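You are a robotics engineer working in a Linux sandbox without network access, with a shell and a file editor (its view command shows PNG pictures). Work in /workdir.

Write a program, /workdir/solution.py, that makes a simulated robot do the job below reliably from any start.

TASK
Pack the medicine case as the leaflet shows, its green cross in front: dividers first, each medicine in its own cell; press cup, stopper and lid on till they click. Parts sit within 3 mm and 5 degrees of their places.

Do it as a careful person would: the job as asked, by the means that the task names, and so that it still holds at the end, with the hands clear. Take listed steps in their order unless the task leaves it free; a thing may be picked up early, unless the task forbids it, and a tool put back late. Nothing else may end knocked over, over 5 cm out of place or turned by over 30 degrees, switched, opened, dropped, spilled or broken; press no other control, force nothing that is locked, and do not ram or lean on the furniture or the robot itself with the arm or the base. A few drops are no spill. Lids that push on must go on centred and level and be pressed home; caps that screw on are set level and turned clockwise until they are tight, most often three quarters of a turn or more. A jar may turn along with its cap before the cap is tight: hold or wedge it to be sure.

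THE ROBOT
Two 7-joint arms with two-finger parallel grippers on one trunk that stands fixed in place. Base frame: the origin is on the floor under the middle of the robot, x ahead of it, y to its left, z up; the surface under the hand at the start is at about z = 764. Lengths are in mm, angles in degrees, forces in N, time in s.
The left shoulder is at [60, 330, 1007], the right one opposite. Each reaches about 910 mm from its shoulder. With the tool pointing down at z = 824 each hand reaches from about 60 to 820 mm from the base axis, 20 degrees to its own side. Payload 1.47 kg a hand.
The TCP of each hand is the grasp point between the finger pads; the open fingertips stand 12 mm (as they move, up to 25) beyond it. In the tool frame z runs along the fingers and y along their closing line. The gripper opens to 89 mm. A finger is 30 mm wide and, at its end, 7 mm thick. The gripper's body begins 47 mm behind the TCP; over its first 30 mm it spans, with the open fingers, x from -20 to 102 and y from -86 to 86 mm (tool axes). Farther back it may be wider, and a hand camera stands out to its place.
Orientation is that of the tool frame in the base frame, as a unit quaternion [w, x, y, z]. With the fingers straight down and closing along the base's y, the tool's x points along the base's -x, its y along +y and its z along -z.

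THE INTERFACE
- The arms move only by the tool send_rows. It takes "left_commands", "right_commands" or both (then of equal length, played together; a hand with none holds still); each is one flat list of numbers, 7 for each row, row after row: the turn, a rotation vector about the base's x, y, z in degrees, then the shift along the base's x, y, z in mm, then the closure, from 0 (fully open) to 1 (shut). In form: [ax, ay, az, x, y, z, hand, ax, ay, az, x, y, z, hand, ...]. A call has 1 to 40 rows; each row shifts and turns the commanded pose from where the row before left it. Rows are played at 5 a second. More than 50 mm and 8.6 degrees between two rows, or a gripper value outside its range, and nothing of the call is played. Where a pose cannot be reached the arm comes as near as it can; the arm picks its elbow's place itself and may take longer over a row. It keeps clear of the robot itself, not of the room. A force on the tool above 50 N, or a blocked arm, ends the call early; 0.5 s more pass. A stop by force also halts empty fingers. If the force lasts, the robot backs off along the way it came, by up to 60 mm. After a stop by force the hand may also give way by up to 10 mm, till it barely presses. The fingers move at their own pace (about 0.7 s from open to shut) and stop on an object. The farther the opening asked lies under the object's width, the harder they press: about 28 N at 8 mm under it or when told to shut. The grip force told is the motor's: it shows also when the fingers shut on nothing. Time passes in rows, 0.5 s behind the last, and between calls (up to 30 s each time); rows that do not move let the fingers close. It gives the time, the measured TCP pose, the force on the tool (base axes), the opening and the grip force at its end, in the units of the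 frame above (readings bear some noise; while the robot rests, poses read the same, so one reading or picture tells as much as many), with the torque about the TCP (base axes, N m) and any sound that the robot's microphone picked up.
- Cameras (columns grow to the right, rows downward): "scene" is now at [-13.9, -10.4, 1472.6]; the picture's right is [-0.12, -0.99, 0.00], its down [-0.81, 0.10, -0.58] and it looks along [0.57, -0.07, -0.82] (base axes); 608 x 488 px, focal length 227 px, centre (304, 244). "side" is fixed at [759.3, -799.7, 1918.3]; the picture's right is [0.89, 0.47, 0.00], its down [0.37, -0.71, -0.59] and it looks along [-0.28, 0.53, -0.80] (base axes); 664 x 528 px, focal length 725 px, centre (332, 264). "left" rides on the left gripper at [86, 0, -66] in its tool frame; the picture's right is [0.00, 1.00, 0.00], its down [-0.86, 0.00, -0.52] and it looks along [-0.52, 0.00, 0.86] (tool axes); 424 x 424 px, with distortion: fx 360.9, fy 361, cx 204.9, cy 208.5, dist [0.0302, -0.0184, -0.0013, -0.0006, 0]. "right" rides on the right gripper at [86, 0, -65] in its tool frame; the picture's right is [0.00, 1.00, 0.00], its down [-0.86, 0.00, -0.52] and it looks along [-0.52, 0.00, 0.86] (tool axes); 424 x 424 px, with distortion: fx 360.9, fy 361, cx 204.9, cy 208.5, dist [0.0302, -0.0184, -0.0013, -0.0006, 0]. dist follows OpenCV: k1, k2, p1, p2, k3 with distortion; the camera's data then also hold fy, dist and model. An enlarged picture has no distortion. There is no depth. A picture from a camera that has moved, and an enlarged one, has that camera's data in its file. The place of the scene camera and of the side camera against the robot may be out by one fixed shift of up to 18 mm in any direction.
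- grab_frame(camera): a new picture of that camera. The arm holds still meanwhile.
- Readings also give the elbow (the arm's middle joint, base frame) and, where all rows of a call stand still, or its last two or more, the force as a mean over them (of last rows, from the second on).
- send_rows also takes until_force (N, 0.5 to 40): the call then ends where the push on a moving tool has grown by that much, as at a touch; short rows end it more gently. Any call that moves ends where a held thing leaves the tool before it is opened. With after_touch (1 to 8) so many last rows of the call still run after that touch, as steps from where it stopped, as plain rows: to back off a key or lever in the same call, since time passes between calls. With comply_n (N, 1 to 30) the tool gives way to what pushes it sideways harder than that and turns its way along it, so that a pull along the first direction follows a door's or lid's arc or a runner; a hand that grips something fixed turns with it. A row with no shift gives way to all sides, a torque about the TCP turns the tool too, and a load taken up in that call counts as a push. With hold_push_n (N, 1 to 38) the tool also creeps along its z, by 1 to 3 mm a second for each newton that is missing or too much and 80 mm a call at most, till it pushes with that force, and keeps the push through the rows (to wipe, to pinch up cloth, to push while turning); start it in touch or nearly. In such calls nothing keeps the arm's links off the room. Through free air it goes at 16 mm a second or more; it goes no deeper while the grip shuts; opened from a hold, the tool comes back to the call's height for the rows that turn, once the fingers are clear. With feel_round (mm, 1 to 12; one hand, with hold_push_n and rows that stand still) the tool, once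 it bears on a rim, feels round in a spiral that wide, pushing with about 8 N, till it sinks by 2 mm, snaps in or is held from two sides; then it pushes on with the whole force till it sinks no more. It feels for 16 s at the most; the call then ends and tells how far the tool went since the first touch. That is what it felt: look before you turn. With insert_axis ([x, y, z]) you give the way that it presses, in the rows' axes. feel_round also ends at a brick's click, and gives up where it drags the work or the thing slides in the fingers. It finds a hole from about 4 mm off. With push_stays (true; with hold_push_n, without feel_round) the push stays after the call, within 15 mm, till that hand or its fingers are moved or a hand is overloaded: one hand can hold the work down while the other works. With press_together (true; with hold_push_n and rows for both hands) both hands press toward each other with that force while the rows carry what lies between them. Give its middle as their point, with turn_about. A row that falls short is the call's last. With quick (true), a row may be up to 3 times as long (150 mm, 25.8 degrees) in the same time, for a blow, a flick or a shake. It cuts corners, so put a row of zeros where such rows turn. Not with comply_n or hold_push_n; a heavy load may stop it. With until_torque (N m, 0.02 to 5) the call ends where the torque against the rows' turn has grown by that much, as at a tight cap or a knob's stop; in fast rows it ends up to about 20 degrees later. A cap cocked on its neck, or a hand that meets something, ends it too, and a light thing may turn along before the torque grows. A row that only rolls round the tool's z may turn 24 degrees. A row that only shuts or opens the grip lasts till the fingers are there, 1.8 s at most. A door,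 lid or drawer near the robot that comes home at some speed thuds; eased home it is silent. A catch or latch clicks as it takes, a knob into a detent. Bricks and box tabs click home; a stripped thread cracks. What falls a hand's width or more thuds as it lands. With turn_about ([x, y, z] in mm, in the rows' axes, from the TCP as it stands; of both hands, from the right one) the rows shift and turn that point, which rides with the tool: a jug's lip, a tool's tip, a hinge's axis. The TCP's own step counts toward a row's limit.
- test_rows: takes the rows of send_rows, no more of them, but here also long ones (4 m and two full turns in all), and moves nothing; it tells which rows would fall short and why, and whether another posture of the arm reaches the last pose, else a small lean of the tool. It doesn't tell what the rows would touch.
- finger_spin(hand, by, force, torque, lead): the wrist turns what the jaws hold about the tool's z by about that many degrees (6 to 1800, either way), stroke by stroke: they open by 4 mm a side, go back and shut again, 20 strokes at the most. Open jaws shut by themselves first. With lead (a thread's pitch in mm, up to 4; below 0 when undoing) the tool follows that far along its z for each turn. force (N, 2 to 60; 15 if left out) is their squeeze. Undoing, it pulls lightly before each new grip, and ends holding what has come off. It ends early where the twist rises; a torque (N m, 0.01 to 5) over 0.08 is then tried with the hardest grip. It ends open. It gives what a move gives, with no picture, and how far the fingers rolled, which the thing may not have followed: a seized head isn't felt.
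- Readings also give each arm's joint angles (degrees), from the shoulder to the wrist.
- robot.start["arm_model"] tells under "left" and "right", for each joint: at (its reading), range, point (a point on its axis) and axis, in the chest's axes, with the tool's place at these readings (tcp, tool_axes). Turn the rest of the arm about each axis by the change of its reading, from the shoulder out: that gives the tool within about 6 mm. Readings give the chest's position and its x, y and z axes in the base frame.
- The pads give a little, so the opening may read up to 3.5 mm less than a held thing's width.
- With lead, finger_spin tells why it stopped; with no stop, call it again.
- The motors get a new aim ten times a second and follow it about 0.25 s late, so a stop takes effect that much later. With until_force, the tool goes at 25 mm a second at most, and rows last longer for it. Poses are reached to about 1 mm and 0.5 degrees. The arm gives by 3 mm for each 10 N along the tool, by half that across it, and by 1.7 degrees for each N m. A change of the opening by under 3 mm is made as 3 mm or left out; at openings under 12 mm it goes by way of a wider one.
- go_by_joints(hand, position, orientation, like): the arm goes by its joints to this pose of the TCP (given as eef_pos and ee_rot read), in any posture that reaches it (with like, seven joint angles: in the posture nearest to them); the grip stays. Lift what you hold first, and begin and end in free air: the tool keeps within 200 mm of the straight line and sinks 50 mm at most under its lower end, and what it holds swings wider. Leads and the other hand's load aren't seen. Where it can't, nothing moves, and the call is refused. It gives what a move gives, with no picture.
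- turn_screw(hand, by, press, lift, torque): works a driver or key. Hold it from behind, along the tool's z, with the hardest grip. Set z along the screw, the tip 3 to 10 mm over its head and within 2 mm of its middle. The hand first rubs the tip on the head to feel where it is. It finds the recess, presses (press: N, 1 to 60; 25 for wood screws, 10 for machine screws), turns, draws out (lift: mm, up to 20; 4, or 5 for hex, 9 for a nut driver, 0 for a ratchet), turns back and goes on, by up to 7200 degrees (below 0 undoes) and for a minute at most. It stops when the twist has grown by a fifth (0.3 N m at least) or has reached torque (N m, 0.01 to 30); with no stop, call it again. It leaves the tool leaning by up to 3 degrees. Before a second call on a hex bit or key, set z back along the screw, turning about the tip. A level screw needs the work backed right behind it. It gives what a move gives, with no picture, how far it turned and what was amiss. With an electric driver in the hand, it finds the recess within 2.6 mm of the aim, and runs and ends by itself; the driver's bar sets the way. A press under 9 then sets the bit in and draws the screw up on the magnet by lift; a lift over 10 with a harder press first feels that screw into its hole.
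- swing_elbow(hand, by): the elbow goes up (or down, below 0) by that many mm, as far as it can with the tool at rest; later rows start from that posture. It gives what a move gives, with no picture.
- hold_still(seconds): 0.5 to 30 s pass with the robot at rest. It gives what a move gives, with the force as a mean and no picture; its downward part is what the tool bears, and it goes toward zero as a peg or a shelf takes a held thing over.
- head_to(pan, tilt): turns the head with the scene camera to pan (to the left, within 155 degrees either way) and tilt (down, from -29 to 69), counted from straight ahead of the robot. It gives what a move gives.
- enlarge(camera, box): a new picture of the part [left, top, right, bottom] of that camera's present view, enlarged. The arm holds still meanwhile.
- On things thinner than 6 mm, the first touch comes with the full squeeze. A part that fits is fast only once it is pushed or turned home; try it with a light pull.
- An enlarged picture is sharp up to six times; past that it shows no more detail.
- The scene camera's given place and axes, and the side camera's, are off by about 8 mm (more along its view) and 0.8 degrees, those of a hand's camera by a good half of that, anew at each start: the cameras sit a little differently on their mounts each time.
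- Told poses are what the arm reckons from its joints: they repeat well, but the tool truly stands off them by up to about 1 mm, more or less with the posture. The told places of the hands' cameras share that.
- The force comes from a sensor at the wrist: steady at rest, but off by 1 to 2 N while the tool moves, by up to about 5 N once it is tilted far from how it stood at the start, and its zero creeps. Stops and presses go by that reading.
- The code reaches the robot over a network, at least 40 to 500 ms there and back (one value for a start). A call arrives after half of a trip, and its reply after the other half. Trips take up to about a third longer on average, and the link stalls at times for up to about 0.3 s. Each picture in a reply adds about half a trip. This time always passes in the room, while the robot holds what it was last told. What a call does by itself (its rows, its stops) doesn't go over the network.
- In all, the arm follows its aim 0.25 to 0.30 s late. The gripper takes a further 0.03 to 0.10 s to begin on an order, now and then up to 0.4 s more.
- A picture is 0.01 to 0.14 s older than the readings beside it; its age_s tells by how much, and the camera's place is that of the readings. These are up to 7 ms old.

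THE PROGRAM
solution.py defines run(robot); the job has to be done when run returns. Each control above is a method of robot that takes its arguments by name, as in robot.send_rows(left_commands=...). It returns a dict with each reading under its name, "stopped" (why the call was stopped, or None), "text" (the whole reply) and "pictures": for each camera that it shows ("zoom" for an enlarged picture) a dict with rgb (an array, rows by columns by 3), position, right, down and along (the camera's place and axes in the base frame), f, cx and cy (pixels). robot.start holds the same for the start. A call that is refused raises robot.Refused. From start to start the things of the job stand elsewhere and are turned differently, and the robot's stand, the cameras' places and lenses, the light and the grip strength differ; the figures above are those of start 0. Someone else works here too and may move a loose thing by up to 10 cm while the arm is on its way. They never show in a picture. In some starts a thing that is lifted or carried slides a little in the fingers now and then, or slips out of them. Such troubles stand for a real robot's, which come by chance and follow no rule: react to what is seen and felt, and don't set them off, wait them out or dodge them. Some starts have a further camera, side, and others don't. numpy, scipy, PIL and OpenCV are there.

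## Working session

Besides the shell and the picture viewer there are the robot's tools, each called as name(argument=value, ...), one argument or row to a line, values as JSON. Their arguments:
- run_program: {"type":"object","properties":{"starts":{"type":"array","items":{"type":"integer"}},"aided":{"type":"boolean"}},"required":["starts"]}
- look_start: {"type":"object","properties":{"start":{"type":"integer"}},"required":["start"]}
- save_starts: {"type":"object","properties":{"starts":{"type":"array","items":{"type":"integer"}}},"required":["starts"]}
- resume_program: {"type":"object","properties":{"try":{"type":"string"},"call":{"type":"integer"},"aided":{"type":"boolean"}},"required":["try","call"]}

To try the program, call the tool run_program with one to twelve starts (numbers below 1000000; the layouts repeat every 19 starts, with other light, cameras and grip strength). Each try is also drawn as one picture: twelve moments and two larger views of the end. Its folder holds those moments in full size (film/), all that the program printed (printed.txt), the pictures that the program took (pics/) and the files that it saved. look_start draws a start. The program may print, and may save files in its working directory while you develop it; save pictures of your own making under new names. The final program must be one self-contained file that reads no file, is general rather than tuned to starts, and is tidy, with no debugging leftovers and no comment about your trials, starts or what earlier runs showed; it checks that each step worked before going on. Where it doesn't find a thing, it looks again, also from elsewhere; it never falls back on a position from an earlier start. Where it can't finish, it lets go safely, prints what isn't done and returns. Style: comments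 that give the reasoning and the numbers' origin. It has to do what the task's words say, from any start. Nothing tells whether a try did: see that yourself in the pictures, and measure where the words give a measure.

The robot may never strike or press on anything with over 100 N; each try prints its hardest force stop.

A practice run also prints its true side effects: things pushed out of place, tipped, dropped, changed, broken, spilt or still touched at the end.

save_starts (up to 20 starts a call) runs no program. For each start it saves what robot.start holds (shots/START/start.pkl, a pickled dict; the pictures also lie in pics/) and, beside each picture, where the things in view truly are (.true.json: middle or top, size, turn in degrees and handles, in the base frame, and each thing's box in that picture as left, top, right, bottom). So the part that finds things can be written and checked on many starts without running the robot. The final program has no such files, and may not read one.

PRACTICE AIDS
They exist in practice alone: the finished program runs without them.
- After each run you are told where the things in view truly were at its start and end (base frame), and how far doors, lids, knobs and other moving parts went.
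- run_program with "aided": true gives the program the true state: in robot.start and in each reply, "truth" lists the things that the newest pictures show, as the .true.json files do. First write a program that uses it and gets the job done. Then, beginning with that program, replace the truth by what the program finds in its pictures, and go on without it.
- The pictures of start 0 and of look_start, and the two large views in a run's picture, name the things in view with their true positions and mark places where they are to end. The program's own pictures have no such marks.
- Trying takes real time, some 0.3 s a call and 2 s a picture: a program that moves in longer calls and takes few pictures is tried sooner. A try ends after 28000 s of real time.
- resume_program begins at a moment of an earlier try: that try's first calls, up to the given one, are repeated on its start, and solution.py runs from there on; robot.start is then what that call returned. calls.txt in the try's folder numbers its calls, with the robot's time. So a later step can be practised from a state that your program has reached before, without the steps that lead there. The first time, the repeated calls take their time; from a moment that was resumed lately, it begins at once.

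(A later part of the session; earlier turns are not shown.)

```bash
cd /workdir && cat src/c_vision.py
```

```text
# ------------------------------------------------------------------------------------ seeing

# Middle and spread of the hue, least and most saturation and most brightness of the parts'
# colours, measured against the case's white. The wood has hue 25 to 31 and saturation under 0.52.
COLOURS = {"brown": (12, 13, 0.3, 2, 0.45), "orange": (23, 11, 0.64, 2, 9),
           "yellow": (46, 9, 0.55, 2, 9), "green": (114, 22, 0.25, 2, 9),
           "teal": (162, 24, 0.25, 2, 9), "blue": (219, 15, 0.3, 2, 9),
           "purple": (276, 24, 0.25, 2, 9), "pink": (341, 17, 0.27, 0.54, 9),
           "red": (1, 11, 0.53, 2, 9)}


class Camera:
    """What is learnt about one camera: its seat on its mount, its carrier's error, its white."""

    def __init__(self, name):
        self.name, self.seat, self.offset = name, np.eye(4), np.eye(4)
        self.white = np.float32([200, 195, 185])        # warm white, until the case has been seen


class View:
    """One undistorted picture with its camera's pose, and the (shape, pose) of the grippers."""

    def __init__(self, picture, camera, grippers=()):
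        self.camera, self.grippers = camera, list(grippers)
        self.error = np.eye(4)      # of the arm in this posture, if the picture shows it
        self.rgb = picture["rgb"].astype(np.float32)
        axes = np.array([picture["right"], picture["down"], picture["along"]]).T
        self.told = pose(picture["position"], Rotation.from_matrix(axes).as_matrix())
        self.f, self.centre = picture["f"], np.array([picture["cx"], picture["cy"]]) - 0.5
        self.size = np.array(self.rgb.shape[1::-1])
        # In logarithms an edge is as strong in shade as in light.
        self.log = cv2.GaussianBlur(np.log(self.rgb + 14), (0, 0), 0.8)
        self.masks = {}

    @property
    def pose(self):
        return self.error @ self.camera.offset @ self.told @ self.camera.seat

    @property
    def eye(self):
        return self.pose[:3, 3]

    def project(self, points, camera_pose=None):
        q = apply(inverse(self.pose if camera_pose is None else camera_pose), points)
        return self.centre + self.f * q[..., :2] / np.maximum(q[..., 2:], 1)

    def on_level(self, pixels, z):
        """Where the rays through these pixels meet the height z."""
        pixels = np.asarray(pixels, float)
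        rays = np.c_[(pixels - self.centre) / self.f, np.ones(len(pixels))] @ self.pose[:3, :3].T
        return self.eye + rays * (z - self.eye[2]) / np.minimum(rays[:, 2:], -0.01)

    def pixels_per_mm(self, point):
        return self.f / max(apply(inverse(self.pose), point)[2], 1)

    def contains(self, pixels, border=0):
        return ((pixels >= border) & (pixels <= self.size - 1 - border)).all(-1)

    def mask(self, colour):
        """From 0 to 1 for each pixel: how surely it has this colour."""
        if colour not in self.masks:
            rgb = cv2.GaussianBlur(self.rgb + 1, (0, 0), 1.0) / self.camera.white
            hue, saturation, value = cv2.split(cv2.cvtColor(rgb, cv2.COLOR_RGB2HSV))
            if colour == "white":       # the tablecloth is pale too, but 8 % short of green
                pinkness = (rgb[..., 0] + rgb[..., 2]) / 2 / rgb[..., 1] - 1
                tests = [(0.04 - np.abs(pinkness)) / 0.025, (0.22 - saturation) / 0.06,
                         (value - 0.35) / 0.1]
            else:
                middle, spread, dull, vivid, brightest = COLOURS[colour]
                tests = [(spread - np.abs((hue - middle + 180) % 360 - 180)) / 4,
                         (saturation - dull) / 0.08, (vivid - saturation) / 0.08,
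                         (brightest - value) / 0.08, (value - 0.1) / 0.05]
            self.masks[colour] = np.clip(0.5 + np.min(tests, axis=0), 0, 1)
        return self.masks[colour]

    def silhouette(self, things):
        image = np.zeros(self.rgb.shape[:2], np.uint8)
        for shape, T in things:
            paint(image, self.project, shape, T)
        return image


def paint(image, project, shape, T):
    for solid in shape.solids:
        corners = np.clip(project(apply(T, solid.points)), -9000, 9000)
        cv2.fillConvexPoly(image, cv2.convexHull((corners * 8).astype(np.int32)), 1, shift=3)


def sample(image, pixels):
    pixels = pixels.astype(np.float32)
    return cv2.remap(image, pixels[..., 0], pixels[..., 1], cv2.INTER_LINEAR,
                     borderMode=cv2.BORDER_REPLICATE)


def smooth_rows(rows, sigma):
    return cv2.GaussianBlur(rows, (2 * math.ceil(3 * sigma) + 1, 1), sigma,
                            borderType=cv2.BORDER_REPLICATE)


class Traces:
    """A model's visible edges in one view, and what the picture holds along a line across each.

    `strength[i, k]` tells how much the picture looks like an edge at `offsets[k]` pixels from the
    i-th edge point; `slopes[i]` how far that point moves across its edge as the pose is nudged.
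    """

    def __init__(self, view, shape, T, others, reach):
        self.view, self.scale = view, view.pixels_per_mm(apply(T, shape.middle))
        local, along, outward, colours = shape.edges(apply(inverse(T), view.eye))
        points = apply(T, local)
        pixels = view.project(points)
        tangents = view.project(apply(T, local + along)) - pixels
        keep = view.contains(pixels, 3) & (np.linalg.norm(tangents, axis=1) > 0.15 * self.scale)
        keep[keep] = ~hidden(view.eye, points[keep], [(shape, T)], 0.25)
        keep[keep] = ~hidden(view.eye, points[keep], list(others) + view.grippers, -0.7)
        self.local, self.points, self.pixels = local[keep], points[keep], pixels[keep]
        self.count, self.colours = int(keep.sum()), colours[keep]
        if not self.count:
            return
        tangents = unit(tangents[keep])
        normals = tangents[:, ::-1] * [1, -1]
        out = view.project(self.points + outward[keep] @ T[:3, :3].T) - self.pixels
        self.normals = normals * np.where((normals * out).sum(1) < 0, -1, 1)[:, None]
        self.half = int(reach * self.scale) + 6
        self.offsets = np.arange(-self.half, self.half + 1)
        self.line = self.pixels[:, None] + self.offsets[:, None] * self.normals[:, None]
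        span = float(np.clip(0.5 * self.scale, 0.8, 2.5))    # averaging along the edge, for grain
        profile = sum(sample(view.log, self.line + k * span * tangents[:, None])
                      for k in (-1, 0, 1)) / 3
        self.gradient = np.linalg.norm(np.gradient(profile, axis=1), axis=2)
        # Wood grain and shading are soft slopes: only what stands out from its flanks counts.
        crisp = self.gradient - cv2.erode(self.gradient, np.ones((1, 7), np.uint8))
        self.strength = (crisp / (crisp + 0.03)).astype(np.float32)
        about = apply(T, shape.middle)
        moves = [np.broadcast_to(axis, self.points.shape) for axis in (X, Y, Z)]
        moves += [np.cross(axis, self.points - about) * math.pi / 180 for axis in (X, Y, Z)]
        self.slopes = np.array([((view.project(self.points + 0.1 * m) - self.pixels)
                                 * self.normals).sum(1) * 10 for m in moves]).T

    def colour_steps(self, width):
        """High where the part's colour lies just inside an outline and not just outside it."""
        steps = np.zeros_like(self.strength)
        width = max(2, round(width * self.scale))
        kernel = np.r_[np.ones(width), 0, -np.ones(width)].astype(np.float32)[None] / width
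        for colour in set(self.colours) - {None}:
            rows = self.colours == colour
            steps[rows] = cv2.filter2D(sample(self.view.mask(colour), self.line[rows]), -1, kernel,
                                       borderType=cv2.BORDER_REPLICATE)
        return steps

    def nearest_edges(self, within):
        """For each point the offset (px) of the best edge about `within` mm of it, and its worth."""
        g = self.gradient
        peaks = np.zeros(g.shape, bool)
        peaks[:, 1:-1] = (g[:, 1:-1] >= g[:, :-2]) & (g[:, 1:-1] > g[:, 2:])
        nearness = np.exp(-0.5 * (self.offsets / max(within * self.scale, 0.9)) ** 2)
        worth = peaks * self.strength * nearness
        rows, k = np.arange(self.count), np.clip(worth.argmax(1), 1, len(self.offsets) - 2)
        left, top, right = g[rows, k - 1], g[rows, k], g[rows, k + 1]
        fraction = np.clip((right - left) / (2 * (2 * top - left - right) + 1e-9), -0.5, 0.5)
        return self.offsets[k] + fraction, worth[rows, k]


def moved(shape, T, step):
    """T shifted by step[:3] and turned by step[3:] about the shape's middle."""
    about = apply(T, shape.middle)
    return nudged(pose(about), step) @ pose(-about) @ T


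def fit(shape, T, views, freedom, others=(), search=True):
    """The pose near T at which the model's edges lie best on the pictures' edges, and how well.

    The columns of `freedom` (6 x n) are the steps by which T may be wrong. They are searched at
    random, ever more narrowly, for the best sum of edge and colour evidence; least squares on the
    nearest edges then finishes. The quality is the mean edge strength at the model's edges.
    """
    random, start = np.random.default_rng(0), T
    to_free = np.linalg.pinv(freedom)
    span = np.linalg.norm(freedom[:3], axis=0) + np.linalg.norm(freedom[3:], axis=0) * shape.radius / 80
    widest = span.max()

    def traces(reach):
        found = [Traces(view, shape, T, others, reach) for view in views]
        return [t for t in found if t.count > 5]

    def drift():
        return to_free @ np.r_[apply(T, shape.middle) - apply(start, shape.middle),
                               difference(T, start)[3:]]

    reach = widest
    while search and reach > 0.9:
        seen = traces(1.6 * reach)
        if not seen:
            return T, 0.0
        best, spread = np.zeros(len(span)), np.minimum(1, reach / span)
        for narrowing in (1, 0.5, 0.25):
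            blur = max(reach * narrowing / 7, 0.2)
            tries = best + random.uniform(-1, 1, (700, len(span))) * spread * narrowing
            tries[0] = best
            score = -0.01 * ((tries + drift()) ** 2).sum(1)
            for t in seen:
                rows = np.arange(0, t.count, 1 + t.count // 220)
                width = max(blur * t.scale, 0.6)
                edges = cv2.dilate(t.strength, np.ones((1, 2 * int(width) + 1), np.uint8))
                evidence = smooth_rows(edges, width) + t.colour_steps(4 * blur)
                k = np.rint(tries @ (t.slopes[rows] @ freedom).T).astype(int) + t.half
                score += evidence[rows, np.clip(k, 0, 2 * t.half)].mean(1) / len(seen)
            best = tries[score.argmax()]
        T = moved(shape, T, freedom @ best)
        reach *= 0.45
    for within in (0.9, 0.6, 0.4, 0.3):
        seen = traces(3 * within)
        if not seen:
            return T, 0.0
        A, b = [np.eye(len(span))], [-drift()]
        for t in seen:
            offset, worth = t.nearest_edges(within)
            weight = np.sqrt(worth) / max(0.4 * t.scale, 0.7)
            A.append(t.slopes @ freedom * weight[:, None])
            b.append(offset * weight)
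        T = moved(shape, T, freedom @ np.linalg.lstsq(np.vstack(A), np.concatenate(b), rcond=None)[0])
    seen = traces(1)
    worth = [t.nearest_edges(0.4)[1] for t in seen]
    return T, float(np.concatenate(worth).mean()) if seen else 0.0


def free(shift, rise, tilt, yaw):
    """Freedom for `fit`, in the base's axes; what is given as 0 is held fixed."""
    steps = np.diag([shift, shift, rise, tilt, tilt, yaw]).astype(float)
    return steps[:, steps.any(0)]


def calibrate(shape, views, poses):
    """Sets the cameras' seats and offsets from views of one fixed thing, and returns its pose.

    `poses` are the fits in the single views, which disagree as long as the seats are wrong. The
    unknowns are scaled by how wrong each may be, after the interface: a seat by 4 mm and 0.5
    degrees, an arm by 1 mm, each told pose by a little more; the thing stands level.
    """
    cameras, seen = list(dict.fromkeys(view.camera for view in views)), []
    for view, T in zip(views, poses):
        t = Traces(view, shape, T, (), 1)
        offset, worth = t.nearest_edges(0.4)
        seen.append((t.local, t.pixels + offset[:, None] * t.normals, t.normals, np.sqrt(worth) * 0.7))
    scale = np.array([[30, 30, 30, 0.1, 0.1, 3]] + [[4, 4, 4, 0.5, 0.5, 0.5], [1, 1, 1, 0, 0, 0]] * len(cameras)
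                     + [[0.4, 0.4, 0.4, 0.1, 0.1, 0.1]] * len(views))
    start = pose(np.mean([T[:3, 3] for T in poses], axis=0), turn(Z, heading(poses[0][:3, 0])))

    def adopt(unknowns):
        steps = iter(unknowns.reshape(-1, 6) * scale)
        T = nudged(start, next(steps))
        for camera in cameras:
            camera.seat, camera.offset = nudged(np.eye(4), next(steps)), nudged(np.eye(4), next(steps))
        return T, steps

    def misfit(unknowns):
        (T, errors), rows = adopt(unknowns), [unknowns]
        for view, error, (local, pixels, normals, weight) in zip(views, errors, seen):
            expected = view.project(apply(T, local), nudged(view.pose, error))
            rows.append(((expected - pixels) * normals).sum(1) * weight)
        return np.concatenate(rows)

    return adopt(least_squares(misfit, np.zeros(scale.size)).x)[0]
```

```bash
cd /workdir && cat src/d_arm.py
```

```text
# ------------------------------------------------------------------------------------- arms

FULL_OPENING = 88.9
ROW_SHIFT, ROW_TURN, MOST_ROWS = 45.0, 8.0, 40      # a little under the interface's limits
CAMERA_AT = np.array([86.0, 0.0, -66.0])            # in the tool frame, as the interface tells
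CAMERA_ALONG = np.array([-0.518, 0.0, 0.855])
WRIST_BEHIND, WRIST_ASIDE = 247.0, 76.0             # from the TCP to joint 6, from arm_model
LONGEST_REACH = 636.0                               # shoulder to joint 6; 649 is fully stretched
JOINT_MARGIN = np.array([20, 10, 20, 8, 40, 10, 20])    # the arm picks its own elbow: leave room


def fingertip(opening):
    """How far the fingertips stand beyond the TCP; they swing on links 55 mm long."""
    return math.sqrt(55 ** 2 - (opening / 2 - 9) ** 2) - 30


@functools.lru_cache(maxsize=None)
def gripper(opening):
    """The gripper in the tool frame: its fingers, the whole of it, and points all over it."""
    y, tip = opening / 2, fingertip(opening)
    pads, links = [], []
    for s in (-1, 1):
        pads += [box(31, (s * y, s * (y + 6.5)), (tip - 39, tip)),
                 box(16, (s * (y + 6.5), s * (y + 12.5)), (tip - 40, tip - 7.5))]
        knee = (52 + 0.4 * opening, -39 - 0.34 * opening)
        outline = [(13.5, y + 4.5, tip - 40), (13.5, y + 17.5, tip - 40), (6, y + 12.5, tip - 22),
                   (7, knee[0], knee[1] + 6), (7, knee[0], knee[1] - 8), (15, 20, -75), (15, 50, -85)]
        links += [Solid([(t * a, s * b, c) for a, b, c in outline for t in (-1, 1)])]
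    body = [Solid([(s * x, t * 50, z) for x, z in ((20, -47), (33, -150))
                   for s in (-1, 1) for t in (-1, 1)]),
            Solid([(x, s * 15, z) for x, z in ((68, -52), (88, -47), (103, -66), (103, -92), (30, -90),
                                               (30, -150)) for s in (-1, 1)]),     # camera, bracket
            box((-57, -30), 50, (-118, -80)),
            lathe(None, (41, -260), (41, -150), sides=12)]
    points = ([s.surface(4.5) for s in pads] + [s.surface(8) for s in links]
              + [s.surface(13) for s in body])
    return Shape(*pads, *links), Shape(*pads, *links, *body), np.vstack(points)


def capsule(a, b, radius):
    corners = unit(np.array([d for d in itertools.product((-1, 0, 1), repeat=3) if any(d)], float))
    return Solid(np.vstack([a + radius * corners, b + radius * corners]))


class Link:
    """The robot, with its latest readings and the sounds heard so far."""

    def __init__(self, robot):
        self.robot, self.readings, self.sounds = robot, dict(robot.start), []

    def call(self, control, **arguments):
        try:
            reply = getattr(self.robot, control)(**arguments)
        except self.robot.Refused as refusal:
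            raise Trouble(f"{control} was refused: {refusal}") from None
        self.readings.update(reply)
        if reply.get("heard"):
            self.sounds.append(str(reply["heard"]))
        return reply


class Arm:
    """One arm. Rows are steps from the commanded pose, so that pose is tracked in `aim`.

    `held` is None, or the part that the fingers have in the `hold`; `in_hand` is that part's pose
    in the tool frame.
    """

    def __init__(self, link, name):
        self.link, self.name, self.camera = link, name, Camera(name)
        self.side = 1 if name == "left" else -1
        start = link.robot.start
        self.model = {k: np.array(v) for k, v in start["arm_model"][name].items()}
        self.chest = pose(start["chest position"], np.array(start["chest axes"]).T)
        self.shoulder = apply(self.chest, self.model["point"][0])
        self.aim, self.asked = self.pose, self.opening
        self.held = self.hold = self.in_hand = None

    def reading(self, what):
        return np.array(self.link.readings[f"{self.name}_{what}"], float)

    @property
    def pose(self):
        w, x, y, z = self.reading("ee_rot")
        told = pose(self.reading("eef_pos"), Rotation.from_quat([x, y, z, w]).as_matrix())
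        return self.camera.offset @ told

    @property
    def opening(self):
        return float(self.reading("gripper_width"))

    @property
    def force(self):
        return self.reading("wrist_force")

    def grips(self, hold):
        """The pads give by up to 3.5 mm, and the motor pushes only against something."""
        return (max(hold.width - 4.3, 0.4) < self.opening < hold.width + 2
                and self.reading("gripper_force") > 2)

    def forward(self, joints):
        """The tool's pose at these joint angles, and each joint's axis and a point on it."""
        T, axes, points = self.chest, [], []
        turns = Rotation.from_rotvec(self.model["axis"] * (joints - self.model["at"])[:, None],
                                     degrees=True).as_matrix()
        for R, axis, point in zip(turns, self.model["axis"], self.model["point"]):
            axes.append(T[:3, :3] @ axis)
            points.append(apply(T, point))
            T = T @ pose(point - R @ point, R)
        tool = T @ pose(self.model["tcp"], self.model["tool_axes"].T)
        return tool, np.array(axes), np.array(points)

    def bones(self, joints):
        """The shoulder, the elbow, the two wrist joints and the gripper's root."""
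        tool, _, points = self.forward(joints)
        return np.vstack([points[[1, 3, 5]], apply(tool, [[0, 0, -WRIST_BEHIND], [0, 0, -150]])])

    def body(self, joints=None):
        """The whole arm as the other arm's obstacle: its links are some 100 mm thick."""
        joints = self.reading("joint angles") if joints is None else joints
        bones = self.bones(joints)
        hand = Solid(apply(self.forward(joints)[0], box((-85, 130), 230, (-150, 50)).points))
        links = [capsule(a, b, 85) for a, b in zip(bones, bones[1:])]
        return Shape(hand, *links), np.eye(4)

    def stretch(self, T):
        """The least distance from the shoulder to the wrist with which the tool can be at T."""
        d = T[:3, 3] - WRIST_BEHIND * T[:3, 2] - self.shoulder
        along = d @ T[:3, 2]
        return math.hypot(along, math.sqrt(max(d @ d - along ** 2, 0)) - WRIST_ASIDE)

    def posture(self, T, margin=1.0):
        """Joint angles for T with the elbow straight up; None if they are near their limits."""
        if not 140 + 35 * margin < self.stretch(T) < LONGEST_REACH + 10 * (1 - margin):
            return None
        d = T[:3, 3] - WRIST_BEHIND * T[:3, 2] - self.shoulder
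        joints = np.array([-self.side * heading(d), 15, 0, 100, 0, 65, 0.0])
        free = [0, 1, 3, 4, 5, 6]
        for count in range(30):
            tool, axes, points = self.forward(joints)
            if count == 0:      # begin with joint 7 on the right side of its circle
                x = T[:3, 0] - T[:3, 2] * (T[:3, 0] @ tool[:3, 2]) / max(T[:3, 2] @ tool[:3, 2], 0.3)
                joints[6] = math.degrees(math.atan2(np.cross(tool[:3, 0], x) @ axes[6],
                                                    tool[:3, 0] @ x))
                continue
            error = difference(T, tool) * [1, 1, 1, 4, 4, 4]    # a degree counts as 4 mm
            if np.abs(error).max() < 0.3:
                joints[6] = (joints[6] + 180) % 360 - 180
                low, high = self.model["range"].T
                room = np.minimum(joints - low, high - joints)
                folded = joints[1] < -56 + 6 * margin       # the elbow would meet the trunk
                return joints if (room > margin * JOINT_MARGIN).all() and not folded else None
            J = np.c_[np.cross(axes, tool[:3, 3] - points) * math.pi / 180, 4 * axes][free].T
            step = np.linalg.solve(J.T @ J + 0.02 * np.eye(6), J.T @ error)
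            joints[free] += step * min(1, 25 / np.abs(step).max())
            joints[3] = max(joints[3], 26)      # keep the elbow bent the usual way
        return None

    def strain(self, T, joints):
        """A cost for working in this posture: stretched, folded, wound up or with a straight wrist,
        or with the camera on the side from which the other hand has to watch."""
        return ((max(0, self.stretch(T) - 560) / 50) ** 2 + max(0, joints[3] - 145) / 8
                + (joints[6] / 150) ** 4 + max(0, 25 - abs(joints[5])) / 8
                + 0.6 * max(0, -self.side * T[1, 0]))

    def way(self, start, end, T):
        """The (pose, joints) for each row of an even move between two postures; it ends at T."""
        length = np.linalg.norm(T[:3, 3] - self.forward(start)[0][:3, 3])
        pace = 22 if self.held else 35      # mm a row: a load is carried more gently
        count = math.ceil(max(length / pace, np.abs(end - start).max() / 7, 0.001))
        return [(self.forward(q)[0], q) for q in np.linspace(start, end, count + 1)[1:-1]] + [(T, end)]

    def rows_through(self, poses, step):
        closure = float(np.clip(1 - self.asked / FULL_OPENING, 0, 1))
        told, rows = inverse(self.camera.offset) @ np.array([self.aim, *poses]), []
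        for A, B in zip(told, told[1:]):
            d = difference(B, A)
            count = max(1, math.ceil(max(np.linalg.norm(d[:3]) / step, np.linalg.norm(d[3:]) / ROW_TURN)))
            # The robot takes shifts to 0.1 mm. Rounding the points, not the steps, loses nothing.
            points = np.linspace(A[:3, 3], B[:3, 3], count + 1).round(1)
            rows += [[*(d[3:] / count).tolist(), *shift, closure] for shift in np.diff(points, axis=0).tolist()]
        return rows

    def ended_early(self, reply):
        """Why the robot cut a move short, if it did. It then commands the pose that it got to."""
        why = reply["stopped"] or next((text for key, text in reply.items() if "out of reach" in key), "")
        if why:
            self.aim = self.pose
        return str(why)

    def move(self, *poses, step=ROW_SHIFT, touch=None, **options):
        """Goes straight through the poses; with `touch` (N), True if that force ended the move."""
        rows = self.rows_through(poses, step)
        if touch:
            options["until_force"] = float(touch)
        for first in range(0, len(rows), MOST_ROWS):
            options[f"{self.name}_commands"] = sum(rows[first:first + MOST_ROWS], [])
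            if why := self.ended_early(self.link.call("send_rows", **options)):
                if touch and "as much as was asked" in why:
                    return True
                raise Trouble(f"the {self.name} arm stopped: {why}")
        self.aim = poses[-1]
        return False

    def bumps(self, *poses):
        """Goes gently through the poses; True if something is in the way.

        The force reads wrong while the tool moves, so a stop counts only if a slower try meets it too.
        """
        return self.move(*poses, step=5, touch=4.5) and self.move(poses[-1], step=1.5, touch=7)

    def open_to(self, width):
        self.asked = min(width, FULL_OPENING)
        self.move(self.aim)

    def go_by_joints(self, T, joints):
        """Goes to T in about this posture; False if the robot refuses that."""
        told = inverse(self.camera.offset) @ T
        x, y, z, w = Rotation.from_matrix(told[:3, :3]).as_quat()
        try:
            reply = self.link.call("go_by_joints", hand=self.name, position=told[:3, 3].tolist(),
                                   orientation=[w, x, y, z], like=joints.tolist())
        except Trouble:
            return False
        if why := self.ended_early(reply):
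            raise Trouble(f"the {self.name} arm stopped: {why}")
        self.aim = T
        return True
```

```bash
cd /workdir && cat src/e_parts.py src/f_find.py
```

```text
# -------------------------------------------------------------------------------- the parts
# All sizes were measured in the hand cameras' pictures. The case's frame has its origin under the
# middle of its foot, x away from the green cross and y to the left, as the leaflet shows it.

FLOOR, RIM = 4.0, 40.0              # heights in the case
ROW, PITCH = 27.25, 50.75           # the cells' middles: x is +-ROW, and PITCH apart along y
BOARD_STEP = 8.0                    # the case stands on a board this thick, on the table
RACK = 12.0                         # the dividers stand in racks this high

# The table and the board with the blocks that hold the case's corners, in the case's frame.
BOARD = box((-110, 220), 840, (-BOARD_STEP, 0))
GROUND = Shape(box(3000, 3000, (-500, -BOARD_STEP)), BOARD, box(134, 228, (0, 12)))
BEDROCK = Shape(box(3000, 3000, (-500, -BOARD_STEP - 6)), box((-90, 200), 800, (-500, -6)))  # surely solid
CASE = Shape(box(112, 206, (0.7, 4.7), "white"), *frame(112, 206, 3, (4.7, RIM), "white"), spacing=4)
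CROSS = box((-56.1, -56), 16, (12, 28)).surface(2)
LEAFLET = Shape(Solid([(x, y, z) for x, z in ((-96.5, 0), (55, 262), (96.5, 0)) for y in (-210, 210)],
                      "white"), spacing=8)
HANDLE = Shape(bevelled(12, 79, (74, 84), 1.2, "teal"), box(12, (-39, -31), (58.4, 75), "teal"),
               box(12, (31, 39), (58.4, 75), "teal"))
LID = Shape(*HANDLE.solids, *frame(120, 213.6, 3.2, (0, 11.3), "teal"), box(112, 206, (8, 58.4)),
            spacing=4)
LONG_DIVIDER = Shape(
    plate((-96.5, 0), (96.5, 0), (99.5, 3), (99.5, 17), (-99.5, 17), (-99.5, 3)),
    *[plate((a, 17), (b, 17), (b, 34), (a, 34))
      for a, b in ((-99.5, -52.75), (-48.75, -2), (2, 48.75), (52.75, 99.5))], spacing=3)
SHORT_DIVIDER = Shape(
    plate((-52.5, 17), (52.5, 17), (52.5, 34), (-52.5, 34)),
    *[plate((2 * s, 0), (49.5 * s, 0), (52.5 * s, 3), (52.5 * s, 17), (2 * s, 17)) for s in (-1, 1)])


def rack(reach, length):
    """The wooden blocks on either side of a divider that waits to be packed."""
    return Shape(*[box((2.5 * s, reach * s), length, (0, RACK)) for s in (-1, 1)])


def bottle(colour, radius, shoulder, cap_radius, neck, height, cap_colour=None):
    body = lathe(colour, (radius - 2, 0), (radius, 2), *shoulder, (cap_radius, neck))
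    cap = lathe(cap_colour or colour, (cap_radius, neck), (cap_radius, height - 1.5),
                (cap_radius - 1.5, height))
    return Shape(body, cap)


# A way to hold a part: the point between the pads and the tool's axes, in the part's frame; the
# width there; how far the fingertips reach past that point (below 0: they go on by feel, down to
# what the part lies on); how far under the width to close (9 mm gives the full 28 N, card and thin
# plastic get half); how far the tool may be swung about its closing line; and a cost.
Hold = collections.namedtuple("Hold", "point axes width bite squeeze swing cost")


class Part:
    """A thing to pack. `pose` is where it was last measured, None while that isn't known.

    `kind` tells its symmetry and how it can rest; `marker` is the piece of it that has its colour,
    and `label` how far white counts as its own. `sign` tells points of its print that are reddish
    (1) or bluish (-1), and would be white if it were turned over. `goal` is its place in the case's frame, or
    in that of the part `base`, and `entry` how far above that place it first can touch anything.
    """

    def __init__(self, name, kind, colour, shape, holds, goal, entry=RIM - FLOOR, clicks=False,
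                 base=None, marker=None, label=0.75, sign=None, rack=None):
        self.name, self.kind, self.colour, self.shape, self.holds = name, kind, colour, shape, holds
        self.goal, self.entry, self.clicks, self.base = goal, entry, clicks, base
        self.marker, self.label, self.sign, self.rack = marker or shape, label, sign, rack
        step = 15 if kind == "round" else 180
        self.symmetries = np.array([pose(R=turn(Z, yaw)) for yaw in range(0, 360, step)])
        self.pose = self.last_seen = None
        self.sure = 0.0             # how much speaks for its being this way up, not the other
        self.hunches = []           # poses in which it may well be, if it has been dropped
        self.ruled_out = []         # points at which it has been looked for in vain
        self.tried = []             # tool poses in which it has been taken or set down
        self.packed = self.clicked = self.pressed = self.fell = self.missed = False

    @property
    def thing(self):
        return self.shape, self.pose

    def grips(self):
        """Each hold with the tool's poses, in the part's frame, at which only the pads touch."""
        grips = []
        for hold in self.holds:
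            for swing in range(-hold.swing, hold.swing + 1, 10):
                R = hold.axes @ turn(Y, swing)
                grip = pose(hold.point + R[:, 2] * (hold.bite - fingertip(hold.width)), R)
                fingers = apply(grip, gripper(round(hold.width + 1))[2])
                if clearance(fingers, [(self.shape, np.eye(4))], 1) > 0:
                    grips.append((hold, grip))
        return grips

    def join(self, cap):
        """With the cap clicked on the two are one part, which is known and taken by the cap."""
        below = [Solid(s.points, s.colour) for s in self.shape.solids if s.low[2] < cap.goal[2, 3] - 1]
        self.marker = Shape(*[Solid(apply(cap.goal, s.points), s.colour) for s in cap.shape.solids])
        self.shape, self.colour, self.label = Shape(*below, *self.marker.solids), cap.colour, 0
        self.holds = [hold._replace(point=apply(cap.goal, hold.point)) for hold in cap.holds[:1]]
        self.sign = None
        self.__dict__.pop("grips", None)
        self.packed, cap.packed, cap.pose = False, True, None


def leaflet_steps():
    """The parts in the leaflet's order."""
    def cell(row, column):
        return pose([row * ROW, (1.5 - column) * PITCH, FLOOR])

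    def round_part(name, shape, holds, goal, **more):
        holds = [Hold(Z * z, pointing_down(0), width, bite, squeeze, 180, cost)
                 for cost, (z, width, bite, squeeze) in enumerate(holds)]
        return Part(name, "round", shape.solids[0].colour, shape, holds, goal, **more)

    def carton(name, colour, goal):
        holds = [Hold(Z * z, pointing_down(yaw), width, 9, 4, 180, cost)
                 for cost, z in enumerate((55, 44, 14)) for width, yaw in ((31, 0), (42, 90))]
        # The white band on the wide faces runs from 23.5 to 45 mm: not quite in the middle.
        below_band = np.array([(x, y, 21.2) for x in range(-16, 17, 2) for y in (-15.8, 15.8)])
        return Part(name, "carton", colour, Shape(box(42, 31, (0, 64), colour)), holds, goal,
                    sign=(1, below_band))

    def divider(name, shape, offsets, end, goal, rack):
        """Held by its faces; if it lies flat, by its edges near one `end`, to be handed over."""
        holds = [Hold(np.array([0, y, 25.5]), pointing_down(90), 3, 8.5, 9, 40, 0) for y in offsets]
        holds += [Hold(np.array([0, y, 17]), np.array([s * Y, s * Z, X]).T, 34, -1.5, 5, 0, 4)
                  for y in (-end, end) for s in (-1, 1)]
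        return Part(name, "divider", "teal", shape, holds, goal, label=0, rack=rack)

    tube = round_part("tablet tube", Shape(Pipe(lathe("orange", (16.7, 0), (18, 1.4), (18, 58)), 15.8, 1)),
                      [(49, 36, 9, 4.5), (38, 36, 9, 4.5), (12, 36, 9, 4.5)], cell(1, 2),
                      sign=(1, lathe(None, (18.4, 40), (18.4, 44)).points))   # above its label
    syrup = round_part("syrup", bottle("brown", 20, [(20, 48)], 11.6, 56.5, 74, "white"),
                       [(66, 23.2, 7, 9), (40, 40, 8, 9), (12, 40, 8, 9)], cell(1, 0))
    stopper = round_part("stopper", Shape(lathe("white", (13.5, 0), (15.5, 3), (15.5, 8)),
                                          lathe("white", (18, 8), (18, 18.5), (16.5, 20))),
                         [(14.5, 36, 5, 9), (17.5, 36, 5, 9), (9, 36, 6, 9)],
                         pose(Z * 50), entry=8, clicks=True, base=tube)
    # To turn it over from upside down, the pads' corners have to reach its rim from the plug's end.
    stopper.holds.append(Hold(Z * 1, pointing_down(0, -125), 36, 7.5, 9, 10, 3))
    return [
        divider("long divider", LONG_DIVIDER, [0], 88, pose([0, 0, FLOOR]), rack(14.5, 140)),
        # A short divider is held beside its middle, where it has to come down on the long one.
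        *[divider(f"short divider {k + 1}", SHORT_DIVIDER, [-26.5, 26.5], 33,
                  pose([0, (k - 1) * PITCH, FLOOR], turn(Z, 90)), rack(22.5, 80)) for k in range(3)],
        carton("plasters", "red", cell(1, 3)),
        tube,
        round_part("gauze", Shape(lathe("white", (16, 0), (18, 2), (18, 60), (16, 62))),
                   [(52, 36, 9, 4.5), (40, 36, 9, 4.5), (12, 36, 9, 4.5)], cell(1, 1),
                   sign=(-1, lathe(None, (18.4, 40.3), (18.4, 41.7)).points)),  # its label's stripe
        syrup,
        stopper,
        round_part("cup", Shape(Pipe(lathe("pink", (15.1, 0), (14.65, 19.5)), 13.5, -1)),
                   [(14, 29.6, 5, 4.5), (17.5, 29.5, 5, 4.5), (2.5, 30.1, 5, 4.5)],
                   pose(Z * 57.2), entry=17, clicks=True, base=syrup, label=0),
        round_part("balm", bottle("green", 20, [(20, 36.5), (19.2, 41.2)], 15, 46, 60),
                   [(54, 30, 6, 9), (32, 40, 8, 9), (10, 40, 8, 9)], cell(-1, 3)),
        round_part("lotion", bottle("purple", 20, [(20, 50)], 11.4, 58, 76),
                   [(68, 22.8, 7, 9), (41, 40, 8, 9), (12, 40, 8, 9)], cell(-1, 2)),
        carton("saline", "yellow", cell(-1, 1)),
        round_part("eye drops", bottle("blue", 17.5, [(17.5, 40)], 8.9, 47.5, 66),
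                   [(58, 17.8, 7, 9), (34, 35, 8, 9), (12, 35, 8, 9)], cell(-1, 0)),
        Part("lid", "lid", "teal", LID, [Hold(Z * 79, pointing_down(90), 12, 9, 9, 30, 0),
                                         Hold(Z * 78, pointing_down(0), 79, 8, 9, 30, 2)],
             pose(Z * (RIM - 8)), entry=8, clicks=True, marker=HANDLE, label=0)]


# ---------------------------------------------------------------------------- finding parts

class Patch:
    """The piece of a view round a point, coarsely sampled, as evidence for or against a part."""

    def __init__(self, view, part, near, reach, others):
        self.view, self.marker, self.near = view, part.marker, near
        self.grain = max(part.marker.radius / 40, 1.25)         # mm a pixel
        self.margin = math.ceil(reach / self.grain)
        self.inner = math.ceil((1.2 * part.marker.radius + 5) / self.grain)
        self.step, self.origin = self.grain * view.pixels_per_mm(near), view.project(near)
        steps = np.arange(-self.inner - self.margin, self.inner + self.margin + 1) * self.step
        pixels = self.origin + np.dstack(np.meshgrid(steps, steps))
        depth = view.f / view.pixels_per_mm(near)
        coarse = pixels[::2, ::2]
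        points = apply(view.pose, np.dstack([(coarse - view.centre) / view.f,
                                             np.ones(coarse.shape[:2])]).reshape(-1, 3) * depth)
        behind = hidden(view.eye, points, list(others) + view.grippers, -1).reshape(coarse.shape[:2])
        behind = behind.repeat(2, 0).repeat(2, 1)[:len(steps), :len(steps)]
        # Where another teal part shows, in front or behind, the colour tells nothing.
        alike = [thing for thing in others if thing[0].solids[0].colour == part.colour == "teal"]
        self.seen = (view.contains(pixels) & ~behind) * (1 - sample(np.float32(view.silhouette(alike)), pixels))
        self.colour = sample(view.mask(part.colour), pixels) * self.seen
        self.own = np.maximum(self.colour, part.label * sample(view.mask("white"), pixels) * self.seen)

    def contrast(self, R, shifts):
        """For the marker turned by R and shifted from `near`: colour inside less colour round it.

        Returned with the share of the marker that is in sight, as the weight of this view.
        """
        inside = np.zeros((2 * self.inner + 1,) * 2, np.uint8)
        paint(inside, lambda p: (self.view.project(p) - self.origin) / self.step + self.inner,
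              self.marker, pose(self.near - R @ self.marker.middle, R))
        ring = cv2.dilate(inside, np.ones((3, 3), np.uint8), iterations=round(4 / self.grain)) - inside
        at = np.rint((self.view.project(self.near + shifts) - self.origin) / self.step).astype(int)
        u, v = np.clip(at + self.margin, 0, 2 * self.margin).T

        def mean(image, where):
            return cv2.matchTemplate(image, where / np.float32(max(where.sum(), 1)), cv2.TM_CCORR)[v, u]

        # White counts as a label only beside enough of the part's own colour.
        own = np.minimum(mean(self.own, inside), 2.5 * mean(self.colour, inside))
        seen = mean(self.seen, inside)
        return own - mean(self.colour, ring) * seen, seen


def contrast(patches, R, shifts):
    colour, seen = np.array([patch.contrast(R, shifts) for patch in patches]).sum(0)
    return colour / (seen + 0.1 + 0.03 * len(patches)), seen


def rest_turns(part, closely):
    """The turns in which a part may be found: standing, lying, and from close by also leaning."""
    def about_z(rests, step, whole=360):
        return [turn(Z, yaw) @ R for R in rests for yaw in range(0, whole, step)]

    def leaning(*angles):
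        return [turn(axis, angle) for axis in (X, Y, -X, -Y) for angle in angles] * closely

    level = [np.eye(3)]
    if part.kind == "lid":
        return about_z(level + leaning(11, 24) * part.fell, 6, 180)
    if part.kind == "divider":
        fallen = [turn(X, pitch) @ turn(Y, roll) for pitch in (-24, -11, 0, 11, 24)
                  for roll in (-66, -44, -22, 0, 22, 44, 66, 90)]
        return about_z(level + [turn(Y, 90)] + fallen * (closely and part.fell), 6, 180)
    if part.kind == "carton":
        return about_z(level + [turn(X, 90), turn(Y, 90)] + leaning(18, *[40, 65] * part.fell), 18, 180)
    tilts = [90] + [15, 30, 50, 70, 110] * closely + [135, 160] * (closely and part.fell)
    return level + [turn(X, 180)] * part.fell + about_z([turn(X, tilt) for tilt in tilts], 30)


Sighting = collections.namedtuple("Sighting", "pose edges colour seen")


def judge(part, T, views, others):
    """How well the pictures bear out this pose.

    `edges` is the mean edge strength, `colour` the contrast (both about 0.7 where the part truly
    is, under 0.4 elsewhere), and `seen` the share of the part in sight, summed over the views.
    """
    worth = [t.nearest_edges(0.4)[1] for t in (Traces(v, part.shape, T, others, 1) for v in views)
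             if t.count > 5]
    middle = apply(T, part.marker.middle)
    patches = [Patch(v, part, middle, 1, others) for v in views if v.contains(v.project(middle), -99)]
    if not worth or not patches:
        return Sighting(T, 0.0, 0.0, 0.0)
    colour, seen = contrast(patches, T[:3, :3], np.zeros((1, 3)))
    return Sighting(T, float(np.concatenate(worth).mean()), float(colour[0]), float(seen[0]))


def merit(sighting):
    return sighting.edges + 0.7 * sighting.colour


def convincing(sighting):
    return sighting.edges > 0.44 and merit(sighting) > 0.73


def in_case(case, point):
    return (np.abs(apply(inverse(case), point)[:2]) < CASE.points.max(0)[:2] + 14).all()


def guesses(part, near, views, others, case, closely):
    """Poses near a point that match the colour's outline, best first, each with its contrast."""
    views = [view for view in views if view.contains(view.project(near), -15)]
    levels = [-BOARD_STEP, -BOARD_STEP / 2, 0]      # on the table, leaning on the board, or on it
    if part.fell or in_case(case, near):            # or on other things
        levels += [FLOOR, RACK, 20, 29, 38, 48, 58, 68]
    reach = 10 + 0.3 * part.marker.radius
    patches = [Patch(view, part, near, 1.3 * reach + 8 + 0.6 * np.ptp(levels), others) for view in views]
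    steps = np.arange(-reach, reach + 1, 2.5)
    grid = np.array(list(itertools.product(steps, steps, case[2, 3] + np.array(levels))))
    grid = grid[BOARD.distance(apply(inverse(case), grid + near * [1, 1, 0]) + 0.5 * Z) > 0]
    found = []
    for R in rest_turns(part, closely) if views else []:
        middle = R @ part.marker.middle
        shifts = grid + Z * (middle[2] - (part.shape.points @ R[2]).min() - near[2])
        scores = contrast(patches, R, shifts)[0] - 0.001 * (grid[:, 2] - case[2, 3])    # things fall
        plain = np.abs(R[2]).max() > 0.999      # standing or lying flat is likelier than leaning
        found.append((scores.max() + 0.08 * plain, pose(near + shifts[scores.argmax()] - middle, R)))
    return sorted(found, key=lambda item: -item[0])


def blobs(part, view, known, level):
    """Where things of the part's colour and about its size are, outside the known things."""
    mask = (view.mask(part.colour) > 0.5) & (view.silhouette(list(known) + view.grippers) == 0)
    mask = cv2.morphologyEx(mask.astype(np.uint8), cv2.MORPH_OPEN, np.ones((2, 2), np.uint8))
    mask = cv2.morphologyEx(mask, cv2.MORPH_CLOSE, np.ones((3, 3), np.uint8))
    _, _, stats, centres = cv2.connectedComponentsWithStats(mask)
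    points = view.on_level(centres[1:], level)
    sizes = np.sort(np.ptp(part.marker.points, axis=0))
    return [p for p, area in zip(points, stats[1:, cv2.CC_STAT_AREA])
            if 0.3 * sizes[0] * sizes[1] < area / view.pixels_per_mm(p) ** 2 < 2.5 * sizes[1] * sizes[2]]


def tilt(T):
    return angle_between(T[:3, 2], Z)


def turn_between(part, A, B):
    """The angle between two poses of a part, leaving out what its symmetry hides."""
    if part.kind == "round":
        return angle_between(A[:3, 2], B[:3, 2])
    return min(np.linalg.norm(turn_vector(A[:3, :3] @ turn(Z, yaw) @ B[:3, :3].T)) for yaw in (0, 180))


def gap_between(part, A, B):
    return np.linalg.norm(apply(A, part.shape.middle) - apply(B, part.shape.middle))


def best_fit(part, starts, views, others):
    """Fits the first few starts that differ, and returns the best Sighting.

    A part that seems to stand nearly straight is also fitted standing quite straight, and that
    likelier pose is preferred: on squat white parts a wrong tilt can fit almost as well.
    """
    def fitted(T):
        lean = 2 if part.kind in ("divider", "lid") and tilt(T) < 5 else 9
        T = fit(part.shape, T, views, free(3, 3, lean, yaw if tilt(T) < 10 else 9), others)[0]
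        return judge(part, T, views, others)

    tried, yaw = [], {"round": 0, "carton": 9}.get(part.kind, 4)
    for T in starts:
        if len(tried) < 6 + 3 * part.fell and all(
                turn_between(part, T, t) > 12 or gap_between(part, T, t) > 5 for t in tried):
            tried.append(T)
    found = [fitted(T) for T in tried]
    best = max(found, key=merit)
    if tilt(best.pose) > 8:
        best = max(best, fitted(best.pose), key=merit)
    for T in [s.pose for s in found if tilt(s.pose) < 16]:
        T = moved(part.shape, T, np.r_[0, 0, 0, unit(np.cross(T[:3, 2], Z)) * tilt(T)])
        straight = judge(part, fit(part.shape, T, views, free(3, 3, 0, yaw / 2), others)[0], views, others)
        if merit(straight) > merit(best) - 0.035 * (tilt(best.pose) > 0.01):
            best = straight
    return best


def right_way_up(part, T, views, others):
    """T, or T turned over. The outline hardly tells: it takes slots, a mouth or a printed sign.

    One look may mislead, so the evidence is added to that of the earlier looks.
    """
    def evidence(T):
        traces = [Traces(view, part.shape, T, others, 1) for view in views]
        # Summed, not averaged: a pose that accounts for one more edge is the better one.
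        total = sum((t.nearest_edges(0.4)[1] - 0.35).sum() for t in traces if t.count > 5) / 200
        if part.sign:
            sense, points = part.sign
            twins = apply(T, [points, points * [1, 1, -1] + 2 * part.shape.middle * Z])
            leads = []
            for view in views:
                red, _, blue = np.log(sample(view.rgb + 9, view.project(twins)) / view.camera.white).T
                behind = hidden(view.eye, np.vstack(twins), [(part.shape, T), *others, *view.grippers], 0)
                in_sight = (view.contains(view.project(twins)) & ~behind.reshape(2, -1)).all(0)
                leads += list(np.clip(sense * (red - blue), 0, 0.5)[in_sight] @ [1, -1])
            total += 4 * sum(leads) / (len(leads) + 9)
        kept = T[:3, 2] @ part.pose[:3, 2] > 0.7
        return total + judge(part, T, views, others).colour + part.sure * kept

    over = moved(part.shape, T, np.r_[0, 0, 0, 180 * T[:3, 0]])
    poses = [T, fit(part.shape, over, views, free(1.5, 1.5, 1, 0), others)[0]]
    scores = [evidence(T) for T in poses]
    part.sure = np.ptp(scores)
    return poses[np.argmax(scores)]


def impossible(part, sighting, others, case):
    """Whether the part would be in the table or in something else: then that is what was seen."""
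    points = apply(sighting.pose, part.shape.surface)

    def inside(depth, colour=None):
        return np.mean(np.any([solid.distance(apply(inverse(at), points)) < -depth for shape, at in others
                               for solid in shape.solids if colour in (None, solid.colour)] or [[0]], axis=0))

    sunk = BEDROCK.distance(apply(inverse(case), points)).min() < 0
    return ((sunk and sighting.seen > 1.3)      # a single view tells little of the depth
            or inside(4) > 0.15 or inside(-2.5, part.colour) > 0.6)
```

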